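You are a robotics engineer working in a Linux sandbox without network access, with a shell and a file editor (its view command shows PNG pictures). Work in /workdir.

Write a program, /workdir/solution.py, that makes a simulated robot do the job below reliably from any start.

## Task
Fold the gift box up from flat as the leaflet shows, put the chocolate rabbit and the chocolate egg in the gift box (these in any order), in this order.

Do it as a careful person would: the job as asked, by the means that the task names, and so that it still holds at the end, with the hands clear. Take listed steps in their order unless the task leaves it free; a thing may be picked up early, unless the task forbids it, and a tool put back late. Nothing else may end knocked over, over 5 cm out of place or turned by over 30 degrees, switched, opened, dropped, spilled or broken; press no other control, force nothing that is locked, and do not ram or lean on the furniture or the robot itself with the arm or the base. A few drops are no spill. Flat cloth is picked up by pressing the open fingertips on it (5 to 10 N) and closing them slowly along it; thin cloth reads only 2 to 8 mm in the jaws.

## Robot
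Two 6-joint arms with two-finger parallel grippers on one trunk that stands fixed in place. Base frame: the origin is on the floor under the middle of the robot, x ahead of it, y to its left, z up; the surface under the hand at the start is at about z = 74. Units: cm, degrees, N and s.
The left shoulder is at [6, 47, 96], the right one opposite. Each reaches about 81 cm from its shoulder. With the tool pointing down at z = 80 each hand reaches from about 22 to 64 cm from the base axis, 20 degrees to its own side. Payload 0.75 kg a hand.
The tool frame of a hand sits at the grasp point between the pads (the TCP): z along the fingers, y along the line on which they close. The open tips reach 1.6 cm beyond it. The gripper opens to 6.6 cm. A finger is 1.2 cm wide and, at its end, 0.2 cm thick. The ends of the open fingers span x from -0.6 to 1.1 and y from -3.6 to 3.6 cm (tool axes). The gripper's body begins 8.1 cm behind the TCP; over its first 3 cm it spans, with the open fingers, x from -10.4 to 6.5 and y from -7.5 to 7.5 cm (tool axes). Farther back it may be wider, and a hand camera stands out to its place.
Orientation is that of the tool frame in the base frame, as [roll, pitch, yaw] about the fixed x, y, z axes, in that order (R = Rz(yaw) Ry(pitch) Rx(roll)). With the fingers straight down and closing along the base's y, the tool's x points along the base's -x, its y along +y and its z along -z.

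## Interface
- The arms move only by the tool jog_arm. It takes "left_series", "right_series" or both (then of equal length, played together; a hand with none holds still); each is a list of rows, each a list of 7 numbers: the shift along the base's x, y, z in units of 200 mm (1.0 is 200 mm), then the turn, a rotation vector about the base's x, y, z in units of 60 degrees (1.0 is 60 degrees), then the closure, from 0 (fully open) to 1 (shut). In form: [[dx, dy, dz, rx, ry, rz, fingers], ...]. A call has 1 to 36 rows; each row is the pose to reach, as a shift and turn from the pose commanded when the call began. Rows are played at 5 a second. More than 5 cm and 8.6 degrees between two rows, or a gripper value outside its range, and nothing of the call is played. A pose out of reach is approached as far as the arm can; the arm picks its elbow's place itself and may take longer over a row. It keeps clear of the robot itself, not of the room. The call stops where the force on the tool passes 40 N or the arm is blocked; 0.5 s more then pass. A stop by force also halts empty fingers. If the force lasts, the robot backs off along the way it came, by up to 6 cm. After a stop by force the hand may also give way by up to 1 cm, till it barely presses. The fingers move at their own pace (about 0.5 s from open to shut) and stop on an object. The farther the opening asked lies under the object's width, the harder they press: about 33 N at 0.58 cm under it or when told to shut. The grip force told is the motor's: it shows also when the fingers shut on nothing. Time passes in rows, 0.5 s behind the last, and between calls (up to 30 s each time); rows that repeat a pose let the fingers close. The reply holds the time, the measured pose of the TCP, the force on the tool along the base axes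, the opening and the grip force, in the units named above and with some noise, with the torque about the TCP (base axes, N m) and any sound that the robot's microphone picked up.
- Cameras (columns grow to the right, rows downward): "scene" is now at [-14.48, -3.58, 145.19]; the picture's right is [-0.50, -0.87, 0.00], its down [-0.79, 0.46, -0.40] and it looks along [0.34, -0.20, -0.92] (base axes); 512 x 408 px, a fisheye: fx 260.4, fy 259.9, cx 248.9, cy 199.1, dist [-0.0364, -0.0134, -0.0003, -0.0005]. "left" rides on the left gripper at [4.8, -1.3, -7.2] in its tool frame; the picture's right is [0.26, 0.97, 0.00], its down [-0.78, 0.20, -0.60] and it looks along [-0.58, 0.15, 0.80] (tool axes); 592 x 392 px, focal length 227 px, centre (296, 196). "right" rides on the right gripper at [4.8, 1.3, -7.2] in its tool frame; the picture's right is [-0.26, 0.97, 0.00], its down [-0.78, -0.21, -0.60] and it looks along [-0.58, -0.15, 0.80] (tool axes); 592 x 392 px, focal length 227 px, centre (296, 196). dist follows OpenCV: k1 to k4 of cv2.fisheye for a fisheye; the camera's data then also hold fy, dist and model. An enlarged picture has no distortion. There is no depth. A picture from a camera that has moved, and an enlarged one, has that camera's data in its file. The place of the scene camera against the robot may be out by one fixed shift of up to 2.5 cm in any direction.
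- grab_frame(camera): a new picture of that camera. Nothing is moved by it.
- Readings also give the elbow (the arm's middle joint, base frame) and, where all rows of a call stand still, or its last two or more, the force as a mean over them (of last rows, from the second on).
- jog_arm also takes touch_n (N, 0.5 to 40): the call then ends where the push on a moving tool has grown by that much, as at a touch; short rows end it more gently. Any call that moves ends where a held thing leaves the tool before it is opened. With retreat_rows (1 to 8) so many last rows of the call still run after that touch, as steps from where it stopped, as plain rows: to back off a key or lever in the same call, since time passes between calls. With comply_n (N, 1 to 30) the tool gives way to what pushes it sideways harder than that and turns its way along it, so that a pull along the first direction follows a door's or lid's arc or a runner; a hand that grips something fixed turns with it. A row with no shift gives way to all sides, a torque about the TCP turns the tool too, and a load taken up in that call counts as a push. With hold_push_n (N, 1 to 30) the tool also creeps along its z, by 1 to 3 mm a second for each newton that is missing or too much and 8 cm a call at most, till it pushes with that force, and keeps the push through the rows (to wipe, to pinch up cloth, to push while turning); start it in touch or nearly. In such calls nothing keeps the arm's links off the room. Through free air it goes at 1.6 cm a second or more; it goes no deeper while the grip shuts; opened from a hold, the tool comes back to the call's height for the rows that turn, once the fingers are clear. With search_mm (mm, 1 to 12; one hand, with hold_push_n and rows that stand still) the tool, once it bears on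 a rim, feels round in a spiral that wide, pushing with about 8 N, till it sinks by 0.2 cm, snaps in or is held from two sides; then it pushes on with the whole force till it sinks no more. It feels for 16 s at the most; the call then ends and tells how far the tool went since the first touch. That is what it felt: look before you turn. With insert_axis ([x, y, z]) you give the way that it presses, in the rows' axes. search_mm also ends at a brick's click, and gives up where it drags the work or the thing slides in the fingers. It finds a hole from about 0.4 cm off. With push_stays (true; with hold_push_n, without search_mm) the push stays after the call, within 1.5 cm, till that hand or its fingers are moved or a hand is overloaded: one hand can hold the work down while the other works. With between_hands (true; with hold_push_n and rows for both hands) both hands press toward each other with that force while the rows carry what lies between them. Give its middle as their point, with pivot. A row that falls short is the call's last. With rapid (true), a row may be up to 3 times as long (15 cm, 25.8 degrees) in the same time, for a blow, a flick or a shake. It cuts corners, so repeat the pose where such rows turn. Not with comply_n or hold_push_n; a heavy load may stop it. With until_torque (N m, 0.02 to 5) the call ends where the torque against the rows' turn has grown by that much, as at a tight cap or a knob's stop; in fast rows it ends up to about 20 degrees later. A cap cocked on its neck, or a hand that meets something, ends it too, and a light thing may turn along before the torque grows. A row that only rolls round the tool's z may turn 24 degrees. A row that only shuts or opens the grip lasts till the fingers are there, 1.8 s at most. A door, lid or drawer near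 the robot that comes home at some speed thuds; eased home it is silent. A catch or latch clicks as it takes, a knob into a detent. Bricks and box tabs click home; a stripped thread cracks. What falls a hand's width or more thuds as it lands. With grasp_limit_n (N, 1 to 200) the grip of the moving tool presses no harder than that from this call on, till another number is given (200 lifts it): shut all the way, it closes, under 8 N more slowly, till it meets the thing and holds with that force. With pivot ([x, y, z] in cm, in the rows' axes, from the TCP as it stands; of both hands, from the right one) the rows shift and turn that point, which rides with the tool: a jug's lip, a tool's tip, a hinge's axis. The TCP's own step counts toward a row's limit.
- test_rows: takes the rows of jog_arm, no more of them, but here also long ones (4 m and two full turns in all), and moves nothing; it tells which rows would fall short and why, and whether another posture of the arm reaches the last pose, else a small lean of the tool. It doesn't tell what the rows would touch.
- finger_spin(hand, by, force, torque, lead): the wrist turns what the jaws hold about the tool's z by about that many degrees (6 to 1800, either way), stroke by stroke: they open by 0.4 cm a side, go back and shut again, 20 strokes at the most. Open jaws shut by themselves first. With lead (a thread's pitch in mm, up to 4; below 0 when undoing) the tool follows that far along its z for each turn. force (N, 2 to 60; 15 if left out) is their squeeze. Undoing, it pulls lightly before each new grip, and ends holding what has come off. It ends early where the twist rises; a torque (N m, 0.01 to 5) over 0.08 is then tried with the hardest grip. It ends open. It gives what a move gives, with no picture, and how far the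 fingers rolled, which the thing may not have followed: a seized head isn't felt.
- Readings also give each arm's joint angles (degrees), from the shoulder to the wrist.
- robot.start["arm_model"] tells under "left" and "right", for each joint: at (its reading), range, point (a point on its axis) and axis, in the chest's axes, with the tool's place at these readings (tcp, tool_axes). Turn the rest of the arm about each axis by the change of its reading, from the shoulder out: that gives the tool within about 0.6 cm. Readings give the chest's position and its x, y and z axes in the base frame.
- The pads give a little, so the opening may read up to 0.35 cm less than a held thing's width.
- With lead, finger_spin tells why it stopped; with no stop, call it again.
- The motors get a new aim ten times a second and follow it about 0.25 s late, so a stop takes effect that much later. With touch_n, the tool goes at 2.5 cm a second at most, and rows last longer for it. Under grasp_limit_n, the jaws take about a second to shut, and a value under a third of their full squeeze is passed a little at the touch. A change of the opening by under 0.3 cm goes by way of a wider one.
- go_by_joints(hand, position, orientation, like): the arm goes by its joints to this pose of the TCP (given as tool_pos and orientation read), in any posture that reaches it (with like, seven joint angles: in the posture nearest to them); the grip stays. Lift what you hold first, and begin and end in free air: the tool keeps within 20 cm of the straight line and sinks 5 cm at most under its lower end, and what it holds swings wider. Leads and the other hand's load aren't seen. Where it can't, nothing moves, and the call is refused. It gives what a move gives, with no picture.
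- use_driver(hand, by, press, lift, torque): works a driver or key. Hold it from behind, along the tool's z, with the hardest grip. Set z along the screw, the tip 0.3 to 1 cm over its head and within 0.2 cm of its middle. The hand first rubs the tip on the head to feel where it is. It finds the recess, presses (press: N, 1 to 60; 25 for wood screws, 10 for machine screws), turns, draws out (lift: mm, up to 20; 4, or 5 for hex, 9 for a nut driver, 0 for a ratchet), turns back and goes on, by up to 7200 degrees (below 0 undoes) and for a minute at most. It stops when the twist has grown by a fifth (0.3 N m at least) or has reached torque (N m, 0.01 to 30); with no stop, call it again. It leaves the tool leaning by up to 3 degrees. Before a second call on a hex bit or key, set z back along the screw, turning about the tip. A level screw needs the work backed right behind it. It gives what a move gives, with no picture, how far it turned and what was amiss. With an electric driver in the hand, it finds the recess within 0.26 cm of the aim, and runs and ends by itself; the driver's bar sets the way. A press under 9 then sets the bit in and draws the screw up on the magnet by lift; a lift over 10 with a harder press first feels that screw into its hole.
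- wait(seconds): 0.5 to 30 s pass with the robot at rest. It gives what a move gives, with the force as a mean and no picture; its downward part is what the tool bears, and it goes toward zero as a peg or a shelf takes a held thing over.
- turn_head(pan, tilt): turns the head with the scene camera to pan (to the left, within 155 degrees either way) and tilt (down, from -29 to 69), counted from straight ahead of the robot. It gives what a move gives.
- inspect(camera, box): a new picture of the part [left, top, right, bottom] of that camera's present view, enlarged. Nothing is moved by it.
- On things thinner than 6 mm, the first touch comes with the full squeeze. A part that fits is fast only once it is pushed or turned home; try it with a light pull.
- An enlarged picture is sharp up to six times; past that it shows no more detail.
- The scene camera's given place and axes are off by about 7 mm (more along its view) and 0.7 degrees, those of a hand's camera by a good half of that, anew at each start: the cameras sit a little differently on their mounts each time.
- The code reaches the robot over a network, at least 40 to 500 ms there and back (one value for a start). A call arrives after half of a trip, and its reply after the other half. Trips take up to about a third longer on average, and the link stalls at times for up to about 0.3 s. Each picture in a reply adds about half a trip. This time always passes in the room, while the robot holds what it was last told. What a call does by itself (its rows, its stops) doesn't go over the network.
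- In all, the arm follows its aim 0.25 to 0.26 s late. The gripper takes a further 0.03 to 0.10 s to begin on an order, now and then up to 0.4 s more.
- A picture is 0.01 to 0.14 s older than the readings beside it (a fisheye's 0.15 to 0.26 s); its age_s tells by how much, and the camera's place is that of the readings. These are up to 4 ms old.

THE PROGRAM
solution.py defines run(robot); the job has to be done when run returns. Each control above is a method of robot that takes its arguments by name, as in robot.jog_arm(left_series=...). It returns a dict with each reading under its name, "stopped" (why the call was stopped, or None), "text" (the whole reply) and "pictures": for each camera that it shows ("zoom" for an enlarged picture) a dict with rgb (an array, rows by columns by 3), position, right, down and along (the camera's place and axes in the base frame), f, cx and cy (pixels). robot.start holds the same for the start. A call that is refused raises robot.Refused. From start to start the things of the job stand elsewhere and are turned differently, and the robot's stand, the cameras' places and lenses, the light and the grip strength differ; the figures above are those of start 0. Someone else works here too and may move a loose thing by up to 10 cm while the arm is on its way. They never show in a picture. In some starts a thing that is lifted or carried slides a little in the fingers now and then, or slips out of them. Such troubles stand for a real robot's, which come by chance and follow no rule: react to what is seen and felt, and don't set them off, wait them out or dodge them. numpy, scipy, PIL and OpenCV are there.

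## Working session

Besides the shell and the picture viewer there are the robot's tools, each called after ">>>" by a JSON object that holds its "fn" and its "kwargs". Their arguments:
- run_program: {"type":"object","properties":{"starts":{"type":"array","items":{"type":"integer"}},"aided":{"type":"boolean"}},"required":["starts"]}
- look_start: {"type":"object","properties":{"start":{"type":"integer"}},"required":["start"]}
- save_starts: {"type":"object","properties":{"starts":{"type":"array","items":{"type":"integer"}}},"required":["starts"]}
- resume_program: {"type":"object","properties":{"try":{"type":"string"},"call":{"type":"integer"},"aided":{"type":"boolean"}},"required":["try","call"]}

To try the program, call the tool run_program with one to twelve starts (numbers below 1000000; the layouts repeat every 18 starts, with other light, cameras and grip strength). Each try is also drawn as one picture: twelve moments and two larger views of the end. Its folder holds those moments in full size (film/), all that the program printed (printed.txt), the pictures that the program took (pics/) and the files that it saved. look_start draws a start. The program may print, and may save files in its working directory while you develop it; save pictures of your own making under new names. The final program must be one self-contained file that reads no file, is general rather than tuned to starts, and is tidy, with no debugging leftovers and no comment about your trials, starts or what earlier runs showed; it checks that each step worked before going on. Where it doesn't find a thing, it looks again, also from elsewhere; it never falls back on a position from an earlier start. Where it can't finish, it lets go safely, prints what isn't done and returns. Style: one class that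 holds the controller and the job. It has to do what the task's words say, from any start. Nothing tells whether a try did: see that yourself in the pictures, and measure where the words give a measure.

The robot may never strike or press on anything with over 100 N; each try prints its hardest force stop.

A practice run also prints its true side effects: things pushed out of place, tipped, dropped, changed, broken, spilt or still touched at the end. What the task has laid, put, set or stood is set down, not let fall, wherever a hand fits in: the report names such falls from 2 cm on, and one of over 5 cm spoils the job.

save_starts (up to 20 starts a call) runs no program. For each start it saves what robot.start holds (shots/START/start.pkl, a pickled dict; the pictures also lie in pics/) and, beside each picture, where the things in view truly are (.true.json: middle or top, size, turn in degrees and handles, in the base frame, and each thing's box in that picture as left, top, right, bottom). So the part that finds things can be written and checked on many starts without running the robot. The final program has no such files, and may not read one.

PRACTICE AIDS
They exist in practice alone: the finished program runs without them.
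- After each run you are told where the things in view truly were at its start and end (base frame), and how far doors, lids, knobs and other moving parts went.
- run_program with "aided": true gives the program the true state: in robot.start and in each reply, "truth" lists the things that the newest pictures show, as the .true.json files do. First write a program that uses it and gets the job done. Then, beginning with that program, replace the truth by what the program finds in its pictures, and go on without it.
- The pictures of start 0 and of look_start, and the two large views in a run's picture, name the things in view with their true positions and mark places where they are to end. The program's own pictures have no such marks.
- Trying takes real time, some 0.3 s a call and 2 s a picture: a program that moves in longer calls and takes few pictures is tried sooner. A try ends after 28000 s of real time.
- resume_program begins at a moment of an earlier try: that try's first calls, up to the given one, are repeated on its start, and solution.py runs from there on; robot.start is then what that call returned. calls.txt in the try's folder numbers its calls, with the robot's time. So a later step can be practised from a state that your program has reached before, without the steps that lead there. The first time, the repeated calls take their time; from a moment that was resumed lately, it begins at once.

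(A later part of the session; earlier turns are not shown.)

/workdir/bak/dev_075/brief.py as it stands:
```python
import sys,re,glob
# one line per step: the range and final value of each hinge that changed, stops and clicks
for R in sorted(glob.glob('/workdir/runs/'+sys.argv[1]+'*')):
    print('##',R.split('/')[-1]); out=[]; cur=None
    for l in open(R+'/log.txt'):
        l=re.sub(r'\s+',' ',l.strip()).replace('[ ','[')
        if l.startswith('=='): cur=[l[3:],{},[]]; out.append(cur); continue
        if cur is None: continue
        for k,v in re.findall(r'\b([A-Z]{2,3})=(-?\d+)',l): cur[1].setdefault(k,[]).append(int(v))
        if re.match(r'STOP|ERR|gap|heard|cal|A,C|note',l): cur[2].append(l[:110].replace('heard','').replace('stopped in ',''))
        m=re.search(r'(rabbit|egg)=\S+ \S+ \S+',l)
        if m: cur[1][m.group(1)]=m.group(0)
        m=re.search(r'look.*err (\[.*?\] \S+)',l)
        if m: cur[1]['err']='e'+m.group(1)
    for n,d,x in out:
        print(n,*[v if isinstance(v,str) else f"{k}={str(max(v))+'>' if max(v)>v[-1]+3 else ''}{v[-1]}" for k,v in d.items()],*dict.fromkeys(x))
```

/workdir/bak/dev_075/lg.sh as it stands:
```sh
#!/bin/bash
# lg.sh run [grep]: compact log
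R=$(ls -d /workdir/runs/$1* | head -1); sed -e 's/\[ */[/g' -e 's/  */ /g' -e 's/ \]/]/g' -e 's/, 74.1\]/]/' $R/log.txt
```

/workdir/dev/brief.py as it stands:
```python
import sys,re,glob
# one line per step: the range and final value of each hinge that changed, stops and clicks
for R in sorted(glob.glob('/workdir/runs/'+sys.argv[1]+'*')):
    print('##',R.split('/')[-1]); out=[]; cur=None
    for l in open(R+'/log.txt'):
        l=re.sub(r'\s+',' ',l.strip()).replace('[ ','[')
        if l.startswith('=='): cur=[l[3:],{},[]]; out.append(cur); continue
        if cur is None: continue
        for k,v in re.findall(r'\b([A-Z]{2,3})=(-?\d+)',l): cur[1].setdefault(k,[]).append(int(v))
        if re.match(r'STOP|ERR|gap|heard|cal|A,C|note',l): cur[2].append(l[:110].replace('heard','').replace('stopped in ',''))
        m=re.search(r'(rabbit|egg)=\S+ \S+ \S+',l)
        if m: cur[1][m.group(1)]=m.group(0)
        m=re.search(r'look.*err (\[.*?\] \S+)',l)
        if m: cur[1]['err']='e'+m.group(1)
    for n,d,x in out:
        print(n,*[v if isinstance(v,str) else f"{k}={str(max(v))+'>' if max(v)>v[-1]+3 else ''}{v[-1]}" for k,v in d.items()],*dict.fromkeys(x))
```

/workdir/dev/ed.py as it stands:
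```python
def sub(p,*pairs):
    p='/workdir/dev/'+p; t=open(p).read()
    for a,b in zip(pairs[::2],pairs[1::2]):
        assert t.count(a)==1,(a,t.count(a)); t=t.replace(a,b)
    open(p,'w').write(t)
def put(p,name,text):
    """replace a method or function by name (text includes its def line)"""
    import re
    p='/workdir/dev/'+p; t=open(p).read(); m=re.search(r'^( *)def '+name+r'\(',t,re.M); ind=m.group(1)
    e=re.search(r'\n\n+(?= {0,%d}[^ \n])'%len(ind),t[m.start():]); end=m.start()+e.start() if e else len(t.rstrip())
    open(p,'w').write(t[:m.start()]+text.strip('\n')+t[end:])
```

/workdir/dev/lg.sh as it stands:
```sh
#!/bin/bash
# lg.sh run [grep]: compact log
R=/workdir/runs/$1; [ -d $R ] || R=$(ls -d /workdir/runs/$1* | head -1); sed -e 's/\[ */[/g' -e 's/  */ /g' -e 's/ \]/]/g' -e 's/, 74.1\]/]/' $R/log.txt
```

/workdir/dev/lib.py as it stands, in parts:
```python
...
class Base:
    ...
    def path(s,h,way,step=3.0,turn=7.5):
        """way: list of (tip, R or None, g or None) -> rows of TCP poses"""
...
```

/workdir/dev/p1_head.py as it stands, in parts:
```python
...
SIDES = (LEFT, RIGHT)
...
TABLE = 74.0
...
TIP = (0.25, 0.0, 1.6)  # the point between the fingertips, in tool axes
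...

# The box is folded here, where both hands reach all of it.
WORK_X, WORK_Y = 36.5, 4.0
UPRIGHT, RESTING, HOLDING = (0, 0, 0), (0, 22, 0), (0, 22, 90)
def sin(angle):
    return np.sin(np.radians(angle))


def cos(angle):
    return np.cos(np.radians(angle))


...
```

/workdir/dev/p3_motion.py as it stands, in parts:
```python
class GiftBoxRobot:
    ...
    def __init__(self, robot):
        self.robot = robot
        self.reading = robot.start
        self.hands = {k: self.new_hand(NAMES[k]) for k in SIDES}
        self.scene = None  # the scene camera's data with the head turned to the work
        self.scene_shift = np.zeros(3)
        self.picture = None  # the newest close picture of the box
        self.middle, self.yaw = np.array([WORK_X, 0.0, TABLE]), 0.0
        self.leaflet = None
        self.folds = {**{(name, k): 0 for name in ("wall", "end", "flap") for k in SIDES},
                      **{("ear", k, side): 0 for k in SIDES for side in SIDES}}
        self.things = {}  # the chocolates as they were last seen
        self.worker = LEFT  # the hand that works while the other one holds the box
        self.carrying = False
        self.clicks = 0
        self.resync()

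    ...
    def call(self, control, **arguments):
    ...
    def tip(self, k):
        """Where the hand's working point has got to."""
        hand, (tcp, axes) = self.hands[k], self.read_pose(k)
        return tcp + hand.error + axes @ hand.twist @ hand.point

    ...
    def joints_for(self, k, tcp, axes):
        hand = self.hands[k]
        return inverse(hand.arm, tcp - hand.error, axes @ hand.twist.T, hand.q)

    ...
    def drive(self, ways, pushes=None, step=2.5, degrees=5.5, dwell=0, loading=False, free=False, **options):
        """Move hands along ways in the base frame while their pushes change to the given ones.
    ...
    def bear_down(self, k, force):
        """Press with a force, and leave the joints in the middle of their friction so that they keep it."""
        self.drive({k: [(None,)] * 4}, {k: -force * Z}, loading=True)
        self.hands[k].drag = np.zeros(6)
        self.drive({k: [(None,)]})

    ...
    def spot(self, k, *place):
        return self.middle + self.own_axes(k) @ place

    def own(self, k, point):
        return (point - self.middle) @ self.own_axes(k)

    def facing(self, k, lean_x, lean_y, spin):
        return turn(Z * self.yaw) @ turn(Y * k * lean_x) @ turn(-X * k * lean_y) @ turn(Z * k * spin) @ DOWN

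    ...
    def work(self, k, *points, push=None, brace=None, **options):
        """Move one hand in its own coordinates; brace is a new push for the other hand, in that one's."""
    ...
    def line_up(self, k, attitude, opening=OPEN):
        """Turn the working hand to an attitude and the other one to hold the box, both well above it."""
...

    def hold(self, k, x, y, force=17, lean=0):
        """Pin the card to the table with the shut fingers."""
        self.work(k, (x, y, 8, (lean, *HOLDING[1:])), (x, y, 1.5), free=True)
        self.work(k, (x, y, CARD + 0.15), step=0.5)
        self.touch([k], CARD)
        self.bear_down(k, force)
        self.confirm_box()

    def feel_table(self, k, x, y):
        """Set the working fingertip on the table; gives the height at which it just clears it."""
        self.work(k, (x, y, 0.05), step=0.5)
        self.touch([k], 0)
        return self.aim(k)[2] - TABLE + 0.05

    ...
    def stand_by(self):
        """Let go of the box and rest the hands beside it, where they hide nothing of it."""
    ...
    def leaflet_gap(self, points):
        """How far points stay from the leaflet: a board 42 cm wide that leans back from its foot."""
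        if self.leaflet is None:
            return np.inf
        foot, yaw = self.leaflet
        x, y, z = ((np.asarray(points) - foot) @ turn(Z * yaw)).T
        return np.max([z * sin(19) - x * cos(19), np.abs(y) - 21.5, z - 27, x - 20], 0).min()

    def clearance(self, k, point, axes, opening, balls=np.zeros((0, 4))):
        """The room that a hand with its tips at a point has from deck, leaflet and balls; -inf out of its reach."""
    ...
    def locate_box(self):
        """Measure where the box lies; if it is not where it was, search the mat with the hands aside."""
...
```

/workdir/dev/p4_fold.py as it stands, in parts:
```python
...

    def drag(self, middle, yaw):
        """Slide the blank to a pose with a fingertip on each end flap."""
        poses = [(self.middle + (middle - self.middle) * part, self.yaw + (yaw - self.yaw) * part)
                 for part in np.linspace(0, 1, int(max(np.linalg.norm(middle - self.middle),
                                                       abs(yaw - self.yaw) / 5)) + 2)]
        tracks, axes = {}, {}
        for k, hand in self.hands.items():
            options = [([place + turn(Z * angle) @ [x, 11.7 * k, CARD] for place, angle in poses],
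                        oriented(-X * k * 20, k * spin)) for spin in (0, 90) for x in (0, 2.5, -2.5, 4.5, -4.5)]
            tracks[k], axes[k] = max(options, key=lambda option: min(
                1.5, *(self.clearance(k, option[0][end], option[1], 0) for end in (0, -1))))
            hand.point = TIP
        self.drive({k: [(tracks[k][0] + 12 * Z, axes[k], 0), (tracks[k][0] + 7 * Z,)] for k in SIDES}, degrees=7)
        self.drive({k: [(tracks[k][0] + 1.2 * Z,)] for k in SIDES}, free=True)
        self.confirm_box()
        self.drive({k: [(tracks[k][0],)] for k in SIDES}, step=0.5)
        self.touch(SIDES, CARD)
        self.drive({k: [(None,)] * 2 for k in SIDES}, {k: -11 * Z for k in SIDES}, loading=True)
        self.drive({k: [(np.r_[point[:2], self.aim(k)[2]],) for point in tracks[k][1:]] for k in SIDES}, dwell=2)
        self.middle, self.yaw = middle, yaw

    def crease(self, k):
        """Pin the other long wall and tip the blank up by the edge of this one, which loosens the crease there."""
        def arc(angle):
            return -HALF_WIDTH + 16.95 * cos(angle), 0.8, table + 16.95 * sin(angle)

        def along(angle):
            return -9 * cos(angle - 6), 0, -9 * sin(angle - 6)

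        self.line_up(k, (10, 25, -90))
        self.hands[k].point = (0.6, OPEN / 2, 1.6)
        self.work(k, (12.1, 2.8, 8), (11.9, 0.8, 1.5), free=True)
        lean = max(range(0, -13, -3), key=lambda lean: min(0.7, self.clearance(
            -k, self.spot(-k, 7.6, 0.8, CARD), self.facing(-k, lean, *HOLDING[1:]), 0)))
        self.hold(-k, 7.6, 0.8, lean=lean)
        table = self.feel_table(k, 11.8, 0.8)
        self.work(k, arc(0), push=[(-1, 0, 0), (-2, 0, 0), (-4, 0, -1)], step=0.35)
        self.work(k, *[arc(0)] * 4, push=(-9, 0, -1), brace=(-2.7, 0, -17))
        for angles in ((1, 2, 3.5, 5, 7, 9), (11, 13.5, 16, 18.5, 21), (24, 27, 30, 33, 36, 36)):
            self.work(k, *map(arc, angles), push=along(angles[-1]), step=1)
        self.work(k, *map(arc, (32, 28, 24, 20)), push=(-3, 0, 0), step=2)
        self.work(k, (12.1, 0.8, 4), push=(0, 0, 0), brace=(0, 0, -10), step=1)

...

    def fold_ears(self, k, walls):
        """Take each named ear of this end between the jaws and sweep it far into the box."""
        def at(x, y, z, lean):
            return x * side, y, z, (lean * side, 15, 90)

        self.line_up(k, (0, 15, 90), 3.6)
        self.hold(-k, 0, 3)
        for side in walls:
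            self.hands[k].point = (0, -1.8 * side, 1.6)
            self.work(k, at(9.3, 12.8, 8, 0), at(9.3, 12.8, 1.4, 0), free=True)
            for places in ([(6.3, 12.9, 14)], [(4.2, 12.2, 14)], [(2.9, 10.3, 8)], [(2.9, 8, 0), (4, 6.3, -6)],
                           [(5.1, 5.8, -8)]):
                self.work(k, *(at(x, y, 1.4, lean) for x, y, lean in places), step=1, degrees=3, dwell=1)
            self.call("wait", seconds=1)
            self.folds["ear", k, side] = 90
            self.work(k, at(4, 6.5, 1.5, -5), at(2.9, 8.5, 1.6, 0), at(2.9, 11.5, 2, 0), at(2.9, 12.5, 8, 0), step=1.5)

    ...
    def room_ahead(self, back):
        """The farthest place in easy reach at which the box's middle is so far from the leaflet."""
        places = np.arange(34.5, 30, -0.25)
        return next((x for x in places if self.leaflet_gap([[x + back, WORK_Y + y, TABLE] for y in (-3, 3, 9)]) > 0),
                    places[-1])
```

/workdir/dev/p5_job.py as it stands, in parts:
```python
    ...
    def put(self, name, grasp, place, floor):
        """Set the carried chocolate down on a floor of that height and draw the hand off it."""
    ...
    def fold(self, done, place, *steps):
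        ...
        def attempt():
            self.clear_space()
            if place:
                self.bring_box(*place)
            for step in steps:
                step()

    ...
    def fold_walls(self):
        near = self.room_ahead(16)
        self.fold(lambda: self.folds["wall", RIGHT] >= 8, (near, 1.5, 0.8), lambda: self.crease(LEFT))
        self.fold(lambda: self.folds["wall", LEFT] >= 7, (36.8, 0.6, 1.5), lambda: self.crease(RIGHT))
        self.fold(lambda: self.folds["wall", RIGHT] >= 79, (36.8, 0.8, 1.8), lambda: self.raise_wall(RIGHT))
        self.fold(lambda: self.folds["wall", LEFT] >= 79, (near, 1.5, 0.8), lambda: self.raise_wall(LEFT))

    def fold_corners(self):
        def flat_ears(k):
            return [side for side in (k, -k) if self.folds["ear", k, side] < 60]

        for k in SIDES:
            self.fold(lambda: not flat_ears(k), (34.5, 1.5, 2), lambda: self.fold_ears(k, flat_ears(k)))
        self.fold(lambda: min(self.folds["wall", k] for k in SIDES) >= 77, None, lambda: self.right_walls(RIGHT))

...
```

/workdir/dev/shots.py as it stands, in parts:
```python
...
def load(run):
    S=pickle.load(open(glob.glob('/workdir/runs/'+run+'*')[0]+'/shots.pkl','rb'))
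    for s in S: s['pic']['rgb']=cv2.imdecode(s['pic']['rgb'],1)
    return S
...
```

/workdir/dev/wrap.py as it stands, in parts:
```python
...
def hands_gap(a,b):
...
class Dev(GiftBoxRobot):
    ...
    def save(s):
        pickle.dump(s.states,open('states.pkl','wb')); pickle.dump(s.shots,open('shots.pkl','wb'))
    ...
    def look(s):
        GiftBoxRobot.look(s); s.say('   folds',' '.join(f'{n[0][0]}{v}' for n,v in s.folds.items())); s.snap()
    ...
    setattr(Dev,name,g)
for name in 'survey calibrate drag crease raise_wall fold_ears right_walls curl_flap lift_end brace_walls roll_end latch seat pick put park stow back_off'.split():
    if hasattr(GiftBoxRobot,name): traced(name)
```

```bash
cd /workdir; python3 dev/brief.py 075; ls runs/075*/ | head -30
```

```text
## 075_start1
survey[] #0 egg=[33.3, -31.7, 75.5]71,0 e[1.7 -0.9] -0.1
calibrate[] #8 e[0.1 0.2] -0.1
park['rabbit'] #33
pick['rabbit'] #35 rabbit=[38.2, 42.0, 78.5]28,32
put['rabbit', 0] #43 rabbit=[38.7, 41.0, 77.9]28,0 e[0.1 0.2] -0.1
drag[] #52 e[0.1 0.1] -0.4
drag[] #64 e[0.1 0.2] 0.4
drag[] #75 e[0.1 0.2] -0.1
drag[] #86 e[0.1 0.2] 0.6
back_off[] #97 e[0.1 0.2] 0.6
drag[] #106 e[0.1 0.1] -0.2
drag[] #117 e[0.1 0.2] 0.1
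crease[1] #128 BW=19>8 FW=5>1 LOW=2 e[0.1 0.1] 0.5
drag[] #151 LOW=0 e[0.2 0.2] -0.0
crease[-1] #162 BW=21>12 FW=32>9 e[0.2 0.2] -0.2
raise_wall[-1] #185 BW=140>85 LBE=-7 RBE=-7 e[0.2 0.2] 0.1
drag[] #209 e[0.1 0.1] 0.3
raise_wall[1] #220 FW=142>88 LFE=-15 RFE=-15 e[0.1 0.2] 0.0
fold_ears[1, [1, -1]] #244 RFE=166>73 FW=79>72 RBE=163>90 BW=94>75 e[0.1 0.2] -0.1
fold_ears[-1, [-1, 1]] #273 FW=83>71 LFE=164>72 LBE=164>90 BW=82>76 e[0.1 0.2] -0.1
right_walls[-1] #302 BW=89>85 FW=89 LBE=100>90 LFE=102>91 e[0.1 0.1] -0.0
curl_flap[1] #324 RIW=14>3 ROW=8>0 RWT=149>90 RFE=96>92 RBE=96>90
lift_end[1] #348 RIW=1 ROW=48>21 RWT=73
roll_end[1] #354 ROW=88 FW=87 RBE=95>90 RFE=99>90 RWT=100>87 RIW=76 STOP row 5 (left hand): the held thing left the tool; the commanded pose is now the measured one
latch[1] #367 RIW=109>96 RWT=83 e[0.2 0.2] 0.2 : click, click
curl_flap[-1] #378 LIW=43>20 LWT=131>79 LOW=11>0 LBE=97>90 LFE=97>91
lift_end[-1] #402 LIW=14 LWT=73>66 LOW=40>17
roll_end[-1] #408 LOW=89 LIW=70 LWT=99>92 LFE=90
latch[-1] #420 LIW=110>95 LWT=84 e[0.2 0.2] 0.0 : click, click
stow['egg'] #433
pick['egg'] #433 egg=[33.9, -31.5, 75.4]75,0 STOP row 3 (right hand): the held thing left the tool; the commanded pose is now the measured one ERR stow row 3 (right hand): the held thing left the tool; the commanded pose is now the measured o
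back_off[] #441
stow['egg'] #451
pick['egg'] #451 egg=[35.6, 0.4, 82.5]92,1
put['egg'] #461 egg=[35.3, 0.2, 75.8]92,1
stow['rabbit'] #472
pick['rabbit'] #472 rabbit=[36.1, 7.6, 84.9]-7,1
put['rabbit'] #482 rabbit=[35.7, 7.5, 78.2]-7,1
## 075_start12
survey[] #0 egg=[22.0, -33.0, 75.5]-137,0 e[-0.1 1.5] 0.7
calibrate[] #8 e[-0.2 -0.4] 0.6
park['egg'] #33
pick['egg'] #35 egg=[36.3, -32.1, 77.2]-139,2
put['egg', 0] #47 egg=[36.4, -31.9, 75.5]-139,1 e[-0.2 -0.4] 0.6
park['rabbit'] #56
pick['rabbit'] #58 rabbit=[36.2, 41.2, 79.8]-14,1
put['rabbit', 0] #66 rabbit=[35.7, 41.1, 77.9]-14,0 e[-0.2 -0.4] 0.6
drag[] #75 e[-0.4 -0.4] 1.0
drag[] #86 e[-0.4 -0.4] 0.4
crease[1] #97 BW=34>9 FW=5>1 LOW=2 ROW=2 e[-0.4 -0.3] 0.6
drag[] #120 LOW=0 ROW=0 e[-0.3 -0.3] 0.3
drag[] #131 e[-0.4 -0.2] 0.4
crease[-1] #142 BW=27>14 FW=33>10 e[-0.4 -0.3] 0.7
raise_wall[-1] #165 BW=142>86 LBE=-11 RBE=-11 e[-0.5 -0.3] 0.7 gap -0.4 gap -0.2
drag[] #189 e[-0.4 -0.4] 1.1
drag[] #200 e[-0.4 -0.4] 1.1
raise_wall[1] #211 FW=146>93 LFE=-3>-35 RFE=-3>-35 e[-0.3 -0.3] 0.9
drag[] #235 e[-0.4 -0.3] 0.6
fold_ears[1, [1, -1]] #246 FW=89>82 RFE=172>95 ERR fold_ears the left hand does not reach that far
back_off[] #263 e[-0.4 -0.3] 0.5
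fold_ears[1, [-1]] #272 ERR fold_ears the box has moved
back_off[] #280 e[-0.4 -0.3] 1.1
fold_ears[1, [-1]] #289 ERR fold_ears a hand fell short of its pose
back_off[] #298 e[-0.3 -0.3] 0.8
fold_ears[1, [-1]] #307 STOP row 8 (right hand): the force on the tool passed its limit at 40 N (the readings are from afte ERR fold_ears row 8 (right hand): the force on the tool passed its limit at 40 N (the readings are 
back_off[] #310 e[-0.4 -0.3] 0.3
back_off[] #318
## 075_start3
survey[] #0 egg=[36.2, -21.5, 75.5]-137,0 e[0.8 0.9] 1.4
calibrate[] #8 e[-0.2 0.2] 1.3
park['egg'] #33
pick['egg'] #35 egg=[36.6, -25.1, 77.4]-136,1
put['egg', 0] #43 egg=[36.3, -25.3, 75.5]-136,1 e[-0.1 0.3] 1.4
drag[] #52 e[-0.2 0.1] 0.8
drag[] #63 e[-0.2 0. ] 1.5
crease[1] #74 BW=5>1 FW=35>10 ROW=2 LOW=2 e[-0.2 0. ] 1.0
park['rabbit'] #97
pick['rabbit'] #99 rabbit=[46.6, 41.1, 80.0]-65,1
put['rabbit', 0] #107 rabbit=[46.2, 41.2, 77.9]-65,1 e[-0.2 0. ] 1.0
drag[] #116 LOW=0 ROW=0 e[-0.1 0.1] 1.0
crease[-1] #127 BW=32>10 FW=26>14 LOW=2 ROW=2 e[-0.1 0.1] 0.8
raise_wall[-1] #150 FW=143>87 LOW=0 LFE=-13 RFE=-13 e[-0.2 0.1] 1.1 gap -0.4
drag[] #174 ROW=0 e[-0.2 0.1] 1.5
raise_wall[1] #185 BW=143>90 LBE=-18>-24 RBE=-18>-24 e[-0.2 0.1] 1.3
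fold_ears[1, [1, -1]] #209 LBE=163>72 BW=78 LFE=165>92 FW=76 e[-0.1 0. ] 1.2
fold_ears[-1, [-1, 1]] #238 RBE=170>75 BW=83>73 FW=90>77 RFE=162>90 e[-0.2 0.1] 1.2
right_walls[-1] #267 FW=91>87 BW=85 RBE=113>95 RFE=105>90 e[-0.1 0.1] 1.2
curl_flap[1] #289 LIW=16>4 LOW=11>0 LWT=146>88 LBE=91
lift_end[1] #313 LIW=2 LWT=85>71 LOW=42>18
roll_end[1] #319 LOW=89 LWT=100>90 LIW=71 LFE=90 BW=86 STOP row 5 (left hand): the held thing left the tool; the commanded pose is now the measured one STOP row 4 (left hand): the held thing left the tool; the commanded pose is now the measured one
latch[1] #333 LIW=108>96 LWT=82 e[-0.2 0. ] 1.2 : click, click
curl_flap[-1] #344 RIW=40>18 RWT=135>82 ROW=8>1 RBE=99>95 RFE=99>90
lift_end[-1] #368 RIW=16 RWT=78>66 ROW=43>19
roll_end[-1] #374 ROW=89 RFE=97>90 RBE=97>89 RWT=99>94 RIW=66
latch[-1] #386 RIW=109>98 RWT=80 ROW=90 e[-0.2 0.1] 1.5 : click, click
stow['egg'] #399
pick['egg'] #399 egg=[36.8, 0.3, 82.5]-86,0
put['egg'] #409 egg=[36.4, 0.1, 75.8]-86,0
stow['rabbit'] #420
pick['rabbit'] #420 rabbit=[35.4, 7.6, 84.6]-180,2
put['rabbit'] #431 rabbit=[35.1, 7.4, 78.2]-180,2
## 075_start8
survey[] #0 egg=[49.3, -38.0, 75.5]-99,0 e[-1.7 0.7] 0.2
calibrate[] #8 e[0. -0.1] 0.2
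park['rabbit'] #33
pick['rabbit'] #35 rabbit=[46.5, 41.7, 79.8]-29,1
put['rabbit', 0] #43 rabbit=[46.4, 41.5, 77.9]-29,1 e[0. -0.1] 0.2
drag[] #52 e[0.1 -0. ] -0.2
drag[] #63 e[0. -0.1] 0.5
crease[1] #74 BW=33>8 FW=5>1 LOW=2 ROW=2 e[0. -0.] -0.3
drag[] #97 LOW=0 ROW=0 STOP row 3 (left hand): the force on the tool passed its limit at 40 N (the readings are from after ERR drag row 3 (left hand): the force on the tool passed its limit at 40 N (the readings are from a
back_off[] #104 e[-0. -0.] 0.4
drag[] #113 e[0. 0.] 0.3
crease[-1] #124 BW=22>13 FW=32>9 LOW=2 ROW=2 e[-0. -0.] 0.1
raise_wall[-1] #147 BW=144>88 LBE=-15 RBE=-15 e[0.1 -0. ] -0.1
drag[] #171 LOW=0 ROW=0 e[0.1 -0.1] 0.5
raise_wall[1] #182 FW=143>88 LFE=-15 RFE=-15 e[0. -0.] 0.0 gap -0.1 gap -0.2
fold_ears[1, [1, -1]] #206 RFE=166>72 FW=77 RBE=161>88 BW=92>77 e[0.1 -0.1] -0.0
fold_ears[-1, [-1, 1]] #235 LFE=166>73 FW=84>71 LBE=163>90 BW=89>77 e[0.1 0. ] -0.1
right_walls[-1] #264 BW=89 FW=88 LBE=105>90 LFE=107>92 e[0. -0.] -0.0
curl_flap[1] #286 RIW=150>90 RWT=24>10 ROW=8>0 RFE=79
lift_end[1] #310 RIW=92>75 RWT=9 FW=86 RFE=81 ROW=40>17
roll_end[1] #316 RFE=90 ROW=90 RBE=90 RIW=132 RWT=32 BW=87 STOP row 7 (left hand): the held thing left the tool; the commanded pose is now the measured one
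latch[1] #329 RIW=123>90 RWT=60>31 RBE=88 RFE=88 ROW=52 e[0. -0.1] -0.2
curl_flap[1] #353 ROW=92 RBE=112 RFE=105 RIW=84 STOP row 1 (left hand): the force on the tool passed its limit at 40 N (the readings are from after ERR curl_flap row 1 (left hand): the force on the tool passed its limit at 40 N (the readings are f
back_off[] #373 RBE=110>89 RFE=103>92 ROW=52 e[0. 0.] 0.3
curl_flap[1] #382 ROW=92 RBE=139 RFE=132 RIW=82>74 BW=85 FW=84 RWT=28 STOP row 6 (left hand): the force on the tool passed its limit at 40 N (the readings are from after ERR curl_flap row 6 (left hand): the force on the tool passed its limit at 40 N (the readings are f
back_off[] #402 RBE=130>89 RFE=124>92 ROW=53 e[0.1 -0. ] -0.3
curl_flap[1] #411 ROW=94>76 RWT=28 RBE=149>97 RFE=142>99 STOP row 4 (right hand): the force on the tool passed its limit at 40 N (the readings are from afte ERR curl_flap row 4 (right hand): the force on the tool passed its limit at 40 N (the readings are 
back_off[] #431 RBE=88 RFE=92 ROW=73>54 e[0.1 0. ] 0.4
back_off[] #440
runs/075_start1/:
calls.txt
film
film.png
log.txt
pics
printed.txt
shots.pkl
solution.py
states.pkl

runs/075_start12/:
calls.txt
film
film.png
log.txt
pics
printed.txt
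shots.pkl
solution.py
states.pkl

runs/075_start3/:
calls.txt
film
film.png
log.txt
pics
printed.txt
shots.pkl
```

View /workdir/runs/075_start3/film.png

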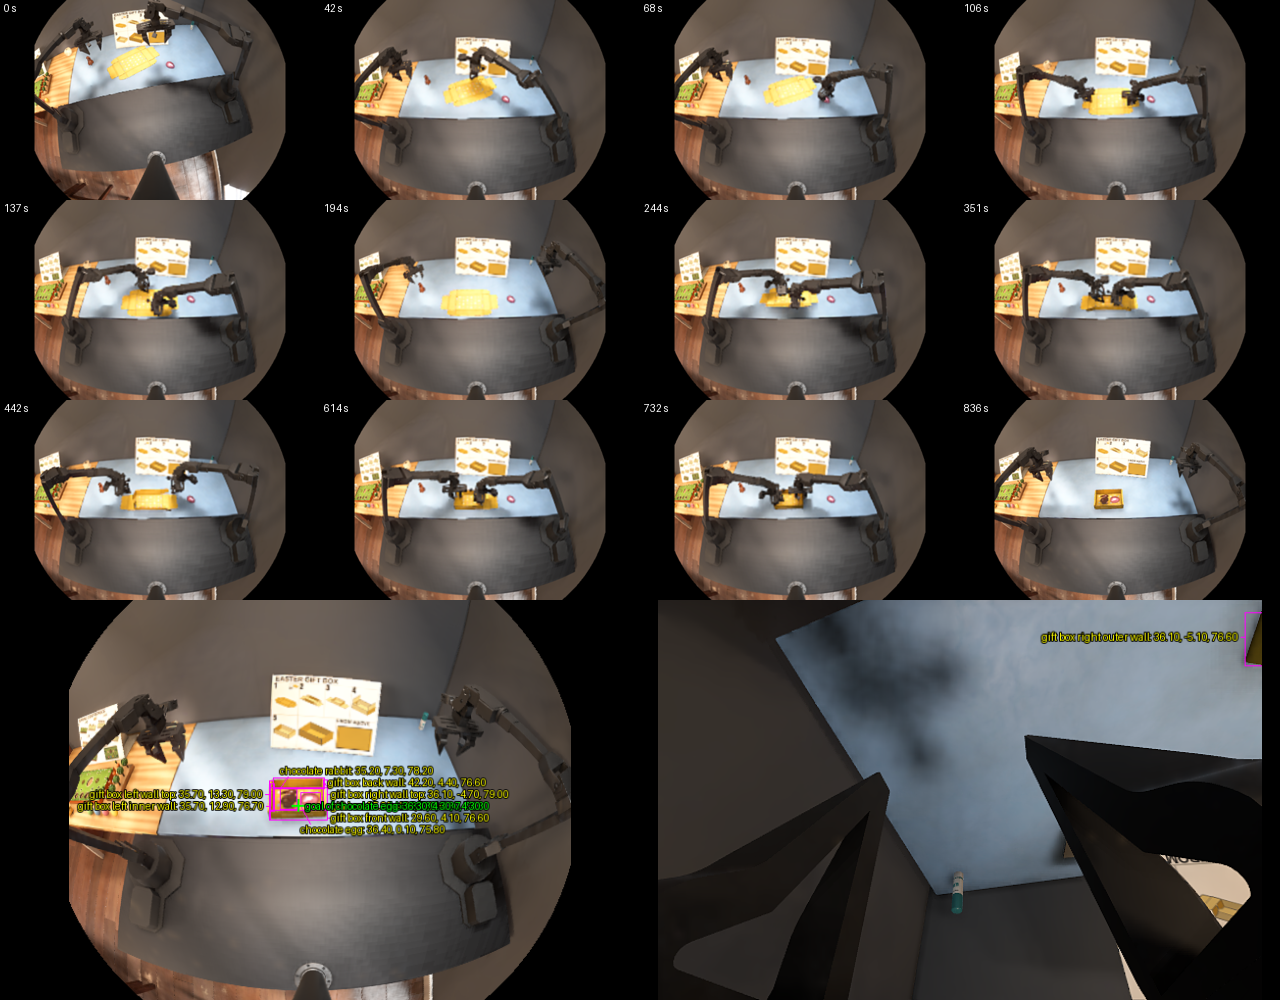

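```bash
cd /workdir; dev/lg.sh 075_start8 | awk '/== curl_flap\[1\] #286/{f=1} /== lift_end/{if(f) exit} f' | cut -c1-150; dev/lg.sh 076 | cut -c1-150 | head -70
```

```text
== curl_flap[1] #286
#287 l[0.2 14.9 10.7] e[0.2 -0.1 -0.3] F14 w6.6 r[-0.1 11.1 11.2] e[-0.1 0.1 0.2] F15 w0.0
#288 glance [0. 0.] err [0. -0.] 
#289 l[0.2 20.5 1.3] e[0.2 0.2 -0.2] F8 w6.6
#290 r[-0.1 3.4 1.8] e[-0.1 0.1 0.3] F5 w0.0
#291 r[-0. 3.4 0.6] e[-0. 0.1 0.2] F8 w0.0
#292 r[-0.1 3.4 0.5] e[-0.1 0.1 0.1] F9 w0.0
#293 r[-0.1 3.3 0.5] e[-0.1 0. -0.] F24 w0.0
#294 r[-0.1 3.4 0.5] e[-0.1 0.1 -0.] F20 w0.0
#295 glance [0. 0.] err [0. -0.] 
#296 l[-0.2 20.5 -0.1] e[-0.2 0.3 -0.1] F14 w6.6
#297 l[-0.2 20.4 -0.1] e[-0.2 0.2 -0.2] F9 w6.6
#298 l[0.1 19.4 0.1] e[0.1 0.2 0.] F25 w6.6
#299 l[0.1 19.3 0.1] e[0.1 0.1 0.] F21 w6.6
#300 l[0.2 18.1 3.4] e[0.2 -0.2 0.2] F11 w6.6 RIW=25 RWT=18
#301 l[0.1 19.4 3.2] e[0.1 -0.1 -0.] F17 w6.6 RIW=8 RWT=5
#302 l[0. 20.2 0.3] e[0. -0.1 0.1] F13 w6.6
#303 l[0.1 18.8 1.5] e[0.1 0.3 -0.] F13 w6.6 RIW=16 RWT=11
#304 l[0.2 16.5 3.3] e[0.2 -0.1 0.] F18 w6.6 RIW=31 ROW=8 RWT=21
#305 l[0.2 14.1 3.4] e[0.2 -0.2 0.1] F19 w6.6 RIW=73 RWT=24
#306 l[0.3 12.7 2.9] e[0.3 0.1 -0.3] F17 w6.6 RIW=111
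#307 l[0.3 11.9 2.5] e[0.3 -0. -0.1] F18 w6.6 RFE=75 RIW=128 ROW=3 RWT=20
#308 l[0.1 11.1 1.4] e[0.1 -0.1 -0.3] F15 w6.6 RFE=79 RIW=150 ROW=-0
#310 l[0.2 15.9 3.6] e[0.2 -0.1 0.] F16 w6.6 RIW=90 RWT=10
#287 l[0.7 14.8 10.7] e[0.7 -0.2 -0.3] F14 w6.6 r[-0.6 11.3 11.2] e[-0.6 0.3 0.2] F15 w0.0 egg=[49.3, -38.0, 75.5]-99,0 rabbit=[46.3, 41.6, 77.9]-28,0
#288 glance [0.6 0.1] err [0.1 -0.] 
#289 l[0.6 20.4 1.4] e[0.6 0.1 -0.1] F8 w6.6
#290 r[-0.6 3.5 1.9] e[-0.6 0.2 0.4] F6 w0.0
#291 r[-0.4 3.4 0.6] e[-0.4 0.1 0.2] F6 w0.0
#292 r[-0.4 3.4 0.6] e[-0.4 0.1 0.1] F13 w0.0
#293 r[-0.4 3.4 0.5] e[-0.4 0.1 -0.] F25 w0.0
#294 r[-0.4 3.4 0.5] e[-0.4 0.1 -0.] F17 w0.0
#295 glance [-0. -0.] err [0.1 -0.] 
#296 l[0.1 20.2 0.] e[0.1 0. -0.] F10 w6.6
#297 l[0.2 20.2 -0.2] e[0.2 -0. -0.2] F18 w6.6
#298 l[0.3 19.4 0.1] e[0.3 0.2 -0.] F26 w6.6
#299 l[0.3 19.4 0.1] e[0.3 0.2 -0.] F29 w6.6
#300 l[0.4 18.1 3.4] e[0.4 -0.1 0.1] F12 w6.6 RIW=26 RWT=16
#301 l[0.3 19.3 3.3] e[0.3 -0.2 -0.] F17 w6.6 RIW=9 RWT=3
#302 l[0.4 20. 0.5] e[0.4 -0.3 0.] F9 w6.6
#303 l[0.5 18.1 1.2] e[0.5 -0.2 0.1] F11 w6.6 RIW=13 ROW=5 RWT=7
#304 l[0.4 17.5 2.] e[0.4 -0.1 0.2] F10 w6.6 RIW=22 RWT=14
#305 l[0.4 16.6 2.5] e[0.4 -0.2 0.1] F11 w6.6 RIW=20 ROW=12
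#306 l[0.3 15.5 3.] e[0.3 -0.2 0.2] F10 w6.6 RIW=21 ROW=18
#307 l[0.4 14.8 3.4] e[0.4 -0.3 0.3] F10 w6.6 FW=85 RFE=74 RIW=18 ROW=26
#308 l[0.2 14. 3.1] e[0.2 -0.3 -0.1] F17 w6.6 RIW=14 ROW=32 RWT=10
#309 l[0.4 13.4 3.1] e[0.4 -0.2 -0.] F17 w6.6 FW=83 RFE=77 RIW=11 ROW=39 RWT=7
#310 l[0.3 12.8 2.7] e[0.3 -0. -0.2] F12 w6.6 ROW=41 RWT=5
#311 l[0.2 12.1 2.1] e[0.2 -0. -0.3] F13 w6.6 ROW=44
#312 l[0.1 11.6 1.1] e[0.1 0.1 -0.6] F16 w6.6 RFE=79
#314 l[0.5 15.8 3.6] e[0.5 -0.2 -0.] F18 w6.6 ROW=31
#315 l[0.5 15.9 3.6] e[0.5 -0.1 0.] F16 w6.6 r[-0.5 3.4 0.5] e[-0.4 0.2 0.] F16 w0.0
#316 l[0.6 16. 9.1] e[0.6 0. 0.1] F11 w6.6 r[-0.7 3.2 8.8] e[-0.7 -0.1 -0.2] F9 w0.0 box=[35.3, 2.5, 75.8]92,6 LOW=2 ROW=26
#317 l[2.6 21.1 14.1] e[0.3 -0.2 0.1] F15 w6.6 r[-0.6 20.7 14.1] e[-0.4 0.1 0.1] F17 w0.0 box=[35.4, 2.3]92,0 ROW=22
#318 look [35.4 2.3] 2.2 scale 1.001 err [0. 0.] 0.2 
 folds w84 w88 e20 e0 f0 f20 e75 e90 e90 e90
#319 r[-0.4 15. 10.9] e[-0.4 -0. -0.1] F15 w6.6 l[0.2 11. 10.9] e[0.2 -0. -0.1] F14 w0.0
#320 glance [-0. -0.] err [0. 0.] 
#321 r[-0.3 20.4 1.3] e[-0.3 0.1 -0.2] F6 w6.6
#322 l[0.2 3.2 1.5] e[0.2 -0.1 -0.] F7 w0.0
#323 l[0.1 3.3 0.8] e[0.1 -0. 0.3] F21 w0.0
#324 l[0.2 3.2 0.8] e[0.2 -0.1 0.3] F14 w0.0
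#325 l[0.2 3.2 0.5] e[0.2 -0.1 -0.] F20 w0.0
#326 l[0.2 3.2 0.5] e[0.2 -0.1 -0.] F15 w0.0
#327 glance [0.1 -0.2] err [0.1 -0.] 
#328 r[-0.2 20.4 0.] e[-0.2 0.2 -0.] F7 w6.6
#329 r[-0.1 20.5 -0.1] e[-0.1 0.3 -0.2] F7 w6.6
#330 r[-0.2 19.3 0.1] e[-0.2 0.1 -0.] F16 w6.6
#331 r[-0.2 19.3 0.] e[-0.2 0.1 -0.] F26 w6.6
#332 r[-0.2 18.1 3.4] e[-0.2 -0.1 0.1] F8 w6.6 LIW=16 LWT=24
#333 r[-0. 19.5 3.3] e[-0. -0. 0.] F19 w6.6 LIW=3 LOW=0 LWT=8
#334 r[0.1 20.3 0.3] e[0.1 0. -0.2] F12 w6.6
#335 r[-0.2 18.8 0.8] e[-0.2 0.4 -0.2] F14 w6.6 LIW=5 LWT=11
#336 r[-0.4 17.8 2.] e[-0.4 0.2 0.1] F10 w6.6 LIW=12 LOW=4 LWT=19
#337 r[-0.4 16.6 2.8] e[-0.4 -0. 0.2] F12 w6.6 LIW=17 LWT=32
#338 r[-0.3 15.2 3.] e[-0.3 -0.1 0.] F18 w6.6 LIW=13 LOW=12 LWT=37
#339 r[-0.3 15.1 3.] e[-0.3 -0. -0.] F20 w6.6
#340 r[-0.3 14.5 3.2] e[-0.3 0.2 -0.] F22 w6.6 LWT=49
#341 r[-0.3 13.5 3.2] e[-0.3 -0. 0.1] F21 w6.6 LWT=82
#342 r[-0.3 13. 2.7] e[-0.3 0.2 -0.2] F18 w6.6 LOW=8 LWT=103
#343 r[-0.3 12.4 2.1] e[-0.3 0.3 -0.4] F10 w6.6 LIW=12 LOW=4 LWT=126
#344 r[-0.3 12. 1.2] e[-0.3 0.5 -0.4] F19 w6.6 LBE=97 LFE=97 LOW=-0 LWT=150
#346 r[-0.3 15.9 3.6] e[-0.3 -0.1 0.1] F18 w6.6 LBE=91 LFE=89 LIW=5 LWT=91
```

```bash
cd /workdir/dev; cat > /tmp/g1.py <<'E'
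import sys; sys.path.insert(0,'/workdir/dev')
exec(''.join(open('/workdir/dev/'+f).read() for f in ['p1_head.py','p2_see.py','p3_motion.py','p4_fold.py','p5_job.py','wrap.py']))
class R: 
    start=pickle.load(open('/workdir/shots/8/start.pkl','rb'))
import os; os.chdir('/tmp')
s=Dev(R); s.middle=np.array([35.5,1,74]); s.yaw=0
def pose(k,place,att,op,point):
    ax=s.facing(k,*att); return (s.spot(k,*place)-ax@np.array(point),ax,op)
E
cat > /tmp/g2.py <<'E'
exec(open('/tmp/g1.py').read())
for k in (1,-1):
  for hl,hy,hs in((22,-10.6,90),(28,-10.6,90),(35,-10.6,90),(28,-10.6,-90),(35,-10.6,-90),(28,-11.5,90),(35,-11.5,90)):
    H=pose(-k,(0,hy,0.3),(0,hl,hs),0,TIP)
    o=f'k{k} hold{hl,hy,hs} clr {s.clearance(-k,s.spot(-k,0,hy,0.3),H[1],0):.1f} q{s.joints_for(-k,H[0],H[1])[0]}'
    for op in(2,3):
      for L,pl in((10,(19.3,0)),(10,(18.1,3.3)),(20,(16.6,2.5)),(30,(17,2)),(30,(15.4,2.9))):
        W=pose(k,(0,*pl),(0,L,0),op,(0.25,k*op/2,1.6)); o+=' %.1f'%hands_gap(H,W)
      o+=' |'
    print(o)
E
python3 /tmp/g2.py
```

```text
k1 hold(22, -10.6, 90) clr 10.6 q[ 59.6  65.   42.6  13.6  54.  143.3] -0.9 0.7 0.4 1.9 0.0 | -1.2 -0.3 -0.6 0.9 -0.6 |
k1 hold(28, -10.6, 90) clr 10.6 q[ 58.5  60.9  52.9  20.8  43.7 136.2] -0.2 0.8 1.1 2.9 1.0 | -0.6 0.7 0.4 1.9 0.0 |
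k1 hold(35, -10.6, 90) clr 10.6 q[ 57.3  58.2  61.6  33.4  34.3 123.7] 0.8 1.6 2.0 4.0 2.2 | 0.4 1.3 1.6 3.0 1.2 |
k1 hold(28, -10.6, -90) clr 10.6 q[ 58.8  61.7  50.9  20.1  44.8 -42.8] -1.7 -1.8 -1.8 -1.0 -1.9 | -1.7 -1.8 -1.8 -1.2 -1.9 |
k1 hold(35, -10.6, -90) clr 10.6 q[ 57.6  58.6  60.1  32.3  35.1 -54.9] -0.5 -1.6 -1.7 0.2 -1.2 | -0.9 -1.7 -1.7 -0.3 -1.5 |
k1 hold(28, -11.5, 90) clr 10.6 q[ 59.   63.   48.6  19.8  45.6 137.9] -0.7 0.7 0.6 2.1 0.2 | -1.1 -0.2 -0.4 1.1 -0.4 |
k1 hold(35, -11.5, 90) clr 10.6 q[ 57.8  59.9  58.1  31.7  35.6 126. ] -0.0 1.0 1.4 3.2 1.3 | -0.4 0.9 0.7 2.2 0.3 |
k-1 hold(22, -10.6, 90) clr 10.6 q[ 58.6  59.9  53.   15.   49.  140.5] -0.9 0.7 0.4 1.9 0.0 | -1.2 -0.3 -0.6 0.9 -0.6 |
k-1 hold(28, -10.6, 90) clr 10.6 q[ 57.5  56.9  61.2  23.1  40.  132.5] -0.2 0.8 1.1 2.9 1.0 | -0.6 0.7 0.4 1.9 0.0 |
k-1 hold(35, -10.6, 90) clr 10.6 q[ 56.2  54.9  68.6  37.3  31.8 118.3] 0.8 1.6 2.0 4.0 2.2 | 0.4 1.3 1.6 3.0 1.2 |
k-1 hold(28, -10.6, -90) clr 10.6 q[ 57.7  57.5  59.5  22.4  41.1 -46.5] -1.7 -1.8 -1.8 -1.0 -1.9 | -1.7 -1.8 -1.8 -1.2 -1.9 |
k-1 hold(35, -10.6, -90) clr 10.6 q[ 56.4  55.2  67.3  36.   32.6 -60.1] -0.5 -1.6 -1.7 0.2 -1.2 | -0.9 -1.7 -1.7 -0.3 -1.5 |
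k-1 hold(28, -11.5, 90) clr 10.6 q[ 58.   58.6  57.7  22.1  41.6 134.2] -0.7 0.7 0.6 2.1 0.2 | -1.1 -0.2 -0.4 1.1 -0.4 |
k-1 hold(35, -11.5, 90) clr 10.6 q[ 56.7  56.3  65.6  35.5  32.9 120.7] -0.0 1.0 1.4 3.2 1.3 | -0.4 0.9 0.7 2.2 0.3 |
```

```bash
cd /workdir/dev
python3 - <<'E'
from ed import *
sub('p1_head.py','''# The box is folded here, where both hands reach all of it.
WORK_X, WORK_Y = 36.5, 4.0''','''# The box is folded here, where both hands reach all of it: first its long walls, then its ends.
WORK_X, WORK_Y = 36.5, 4.0
ENDS_AT = SimpleNamespace(x=35.5, y=1.0, yaw=0, short=0.8, beyond=1.5, aside=1.5, askew=3.5)''')
put('p4_fold.py','bring_box','''
    def bring_box(self, place):
        """Have the box lie at a place (x, y, yaw), within that place's margins."""
        for attempt in range(5):
            if (-place.short < self.middle[0] - place.x < place.beyond and abs(self.middle[1] - place.y) < place.aside
                    and abs(self.yaw - place.yaw) < place.askew):
                return
            self.drag(np.array([place.x, place.y, TABLE]), place.yaw + 0.05 * (place.yaw - self.yaw), 11 + attempt)
            self.stand_by()
            self.locate_box()
        raise RuntimeError("the blank does not slide into place")
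''')
put('p4_fold.py','room_ahead','''
    def wall_place(self, near):
        """Where to work on a long wall: the far one is reached in front of the leaflet, the near one over the deck."""
        def gap(x):
            return self.leaflet_gap([[x, WORK_Y + y, TABLE] for y in (-3, 3, 9)])

        x = 36.8 if near else next((x for x in np.arange(34.5, 30, -0.25) if gap(x + 16) > 0), 30.25)
        tight = self.leaflet_gap([[x + 17, WORK_Y + y, TABLE] for y in (-15, 0, 15)]) < 1
        return SimpleNamespace(x=x, y=WORK_Y, yaw=np.clip(self.leaflet[1], -8, 8) if tight else 0,
                               short=0.8 if near else 1.5, beyond=1.6 if near else 0.8, aside=2.5, askew=5)
''')
sub('p4_fold.py','def drag(self, middle, yaw):','def drag(self, middle, yaw, force):',
'''        self.drive({k: [(None,)] * 2 for k in SIDES}, {k: -11 * Z for k in SIDES}, loading=True)
''','''        # A shoulder that rises on the way takes some of the push off the fingertip.
        rising = {k: self.joints_for(k, tracks[k][-1] - axes[k] @ TIP, axes[k])[0][1] < self.hands[k].q[1] for k in SIDES}
        self.drive({k: [(None,)] * 2 for k in SIDES}, {k: -force * Z for k in SIDES}, loading=True)
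''','''for k in SIDES}, dwell=2)
        self.middle, self.yaw = middle, yaw''','''for k in SIDES},
                   {k: [-(force + 6 * rising[k]) * Z] for k in SIDES}, dwell=2)
        self.middle, self.yaw = middle, yaw''',
'''    def fold_ears(self, k, walls):''','''    def bend_flap(self, k):
        """Pin the end wall and lift the flap beyond it, first by its edge and then from below: its creases give."""
        def at(lean, *places):
            return [(0, y, table + z, (0, lean, 0)) for y, z in places]

        self.line_up(k, (0, 12, 0), 3)
        self.hands[k].point = (0.25, k * 1.5, 1.6)
        self.work(k, (0, 20.3, 9), (0, 20.3, 1.5), free=True)
        self.hold(-k, 0, -10.6, attitude=(0, 35, 90))
        table = self.feel_table(k, 0, 20.2)
        self.work(k, *at(12, (19.2, 0)), push=[(0, -1, 0), (0, -2, 0), (0, -4, -1)], step=0.35)
        self.work(k, *at(12, *[(19.2, 0)] * 4), push=(0, -7, -1))
        edge, angles = self.own(k, self.tip(k))[1], (2, 5, 9, 14, 20, 26, 32, 38)
        self.work(k, *at(12, *((edge - 5.2 + 5.2 * cos(a), 5.2 * sin(a)) for a in angles)),
                  push=[(0, -7 * cos(a - 14), -7 * sin(a - 14)) for a in angles], step=1, dwell=10)
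        self.work(k, *at(12, (19.5, 3.2)), push=(0, 0, 0))
        self.work(k, *at(30, (20.6, 2.2), (20.3, 0.35)), step=1.5)
        self.work(k, *at(30, (18.6, 0.5)), push=(0, -2, 0), step=0.5)
        self.work(k, *at(30, (18.1, 1.2)), push=(0, -2, 0), step=0.5)
        self.work(k, *at(30, (17, 2)), push=(0, -3, 0), step=0.5)
        self.work(k, *at(30, (16.2, 2.5)), push=(0, -3, 0), step=0.5)
        self.work(k, *at(30, (15.4, 2.9)), push=(0, -3, 0), step=0.5, dwell=2)
        self.call("wait", seconds=8)
        self.work(k, *at(30, (17, 2.3), (20, 1.5), (21, 4)), push=(0, 0, 0), step=1)

    def fold_ears(self, k, walls):''','''self.hold(-k, 7.6, 0.8, lean=lean)''','''self.hold(-k, 7.6, 0.8, (lean, *HOLDING[1:]))''')
sub('p3_motion.py','def hold(self, k, x, y, force=17, lean=0):','def hold(self, k, x, y, attitude=HOLDING):',
'(x, y, 8, (lean, *HOLDING[1:]))','(x, y, 8, attitude)','self.bear_down(k, force)\n        self.confirm','self.bear_down(k, 17)\n        self.confirm')
sub('p5_job.py','self.bring_box(*place)','self.bring_box(place)','''        near = self.room_ahead(16)
''','''        far, near = self.wall_place(False), self.wall_place(True)
''','>= 8, (near, 1.5, 0.8),','>= 8, far,','>= 7, (36.8, 0.6, 1.5),','>= 7, near,','>= 79, (36.8, 0.8, 1.8),','>= 79, near,','>= 79, (near, 1.5, 0.8),','>= 79, far,',
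'not flat_ears(k), (34.5, 1.5, 2),','not flat_ears(k), ENDS_AT,')
sub('wrap.py','raise_wall fold_ears','raise_wall bend_flap fold_ears')
E
cat > e16.py <<'E'
def run(robot):
    s=Dev(robot,('075_start1',244))
    try:
        s.bring_box(ENDS_AT)
        for k in SIDES: s.bend_flap(k); s.look()
    except RuntimeError as e: print('ERR',e)
    finally: s.save()
E
./mk.sh e16; grep -n "^244\|^ *244" ../runs/075_start1/calls.txt | cut -c1-150
```

```text
244:244 385.5 s inspect
```

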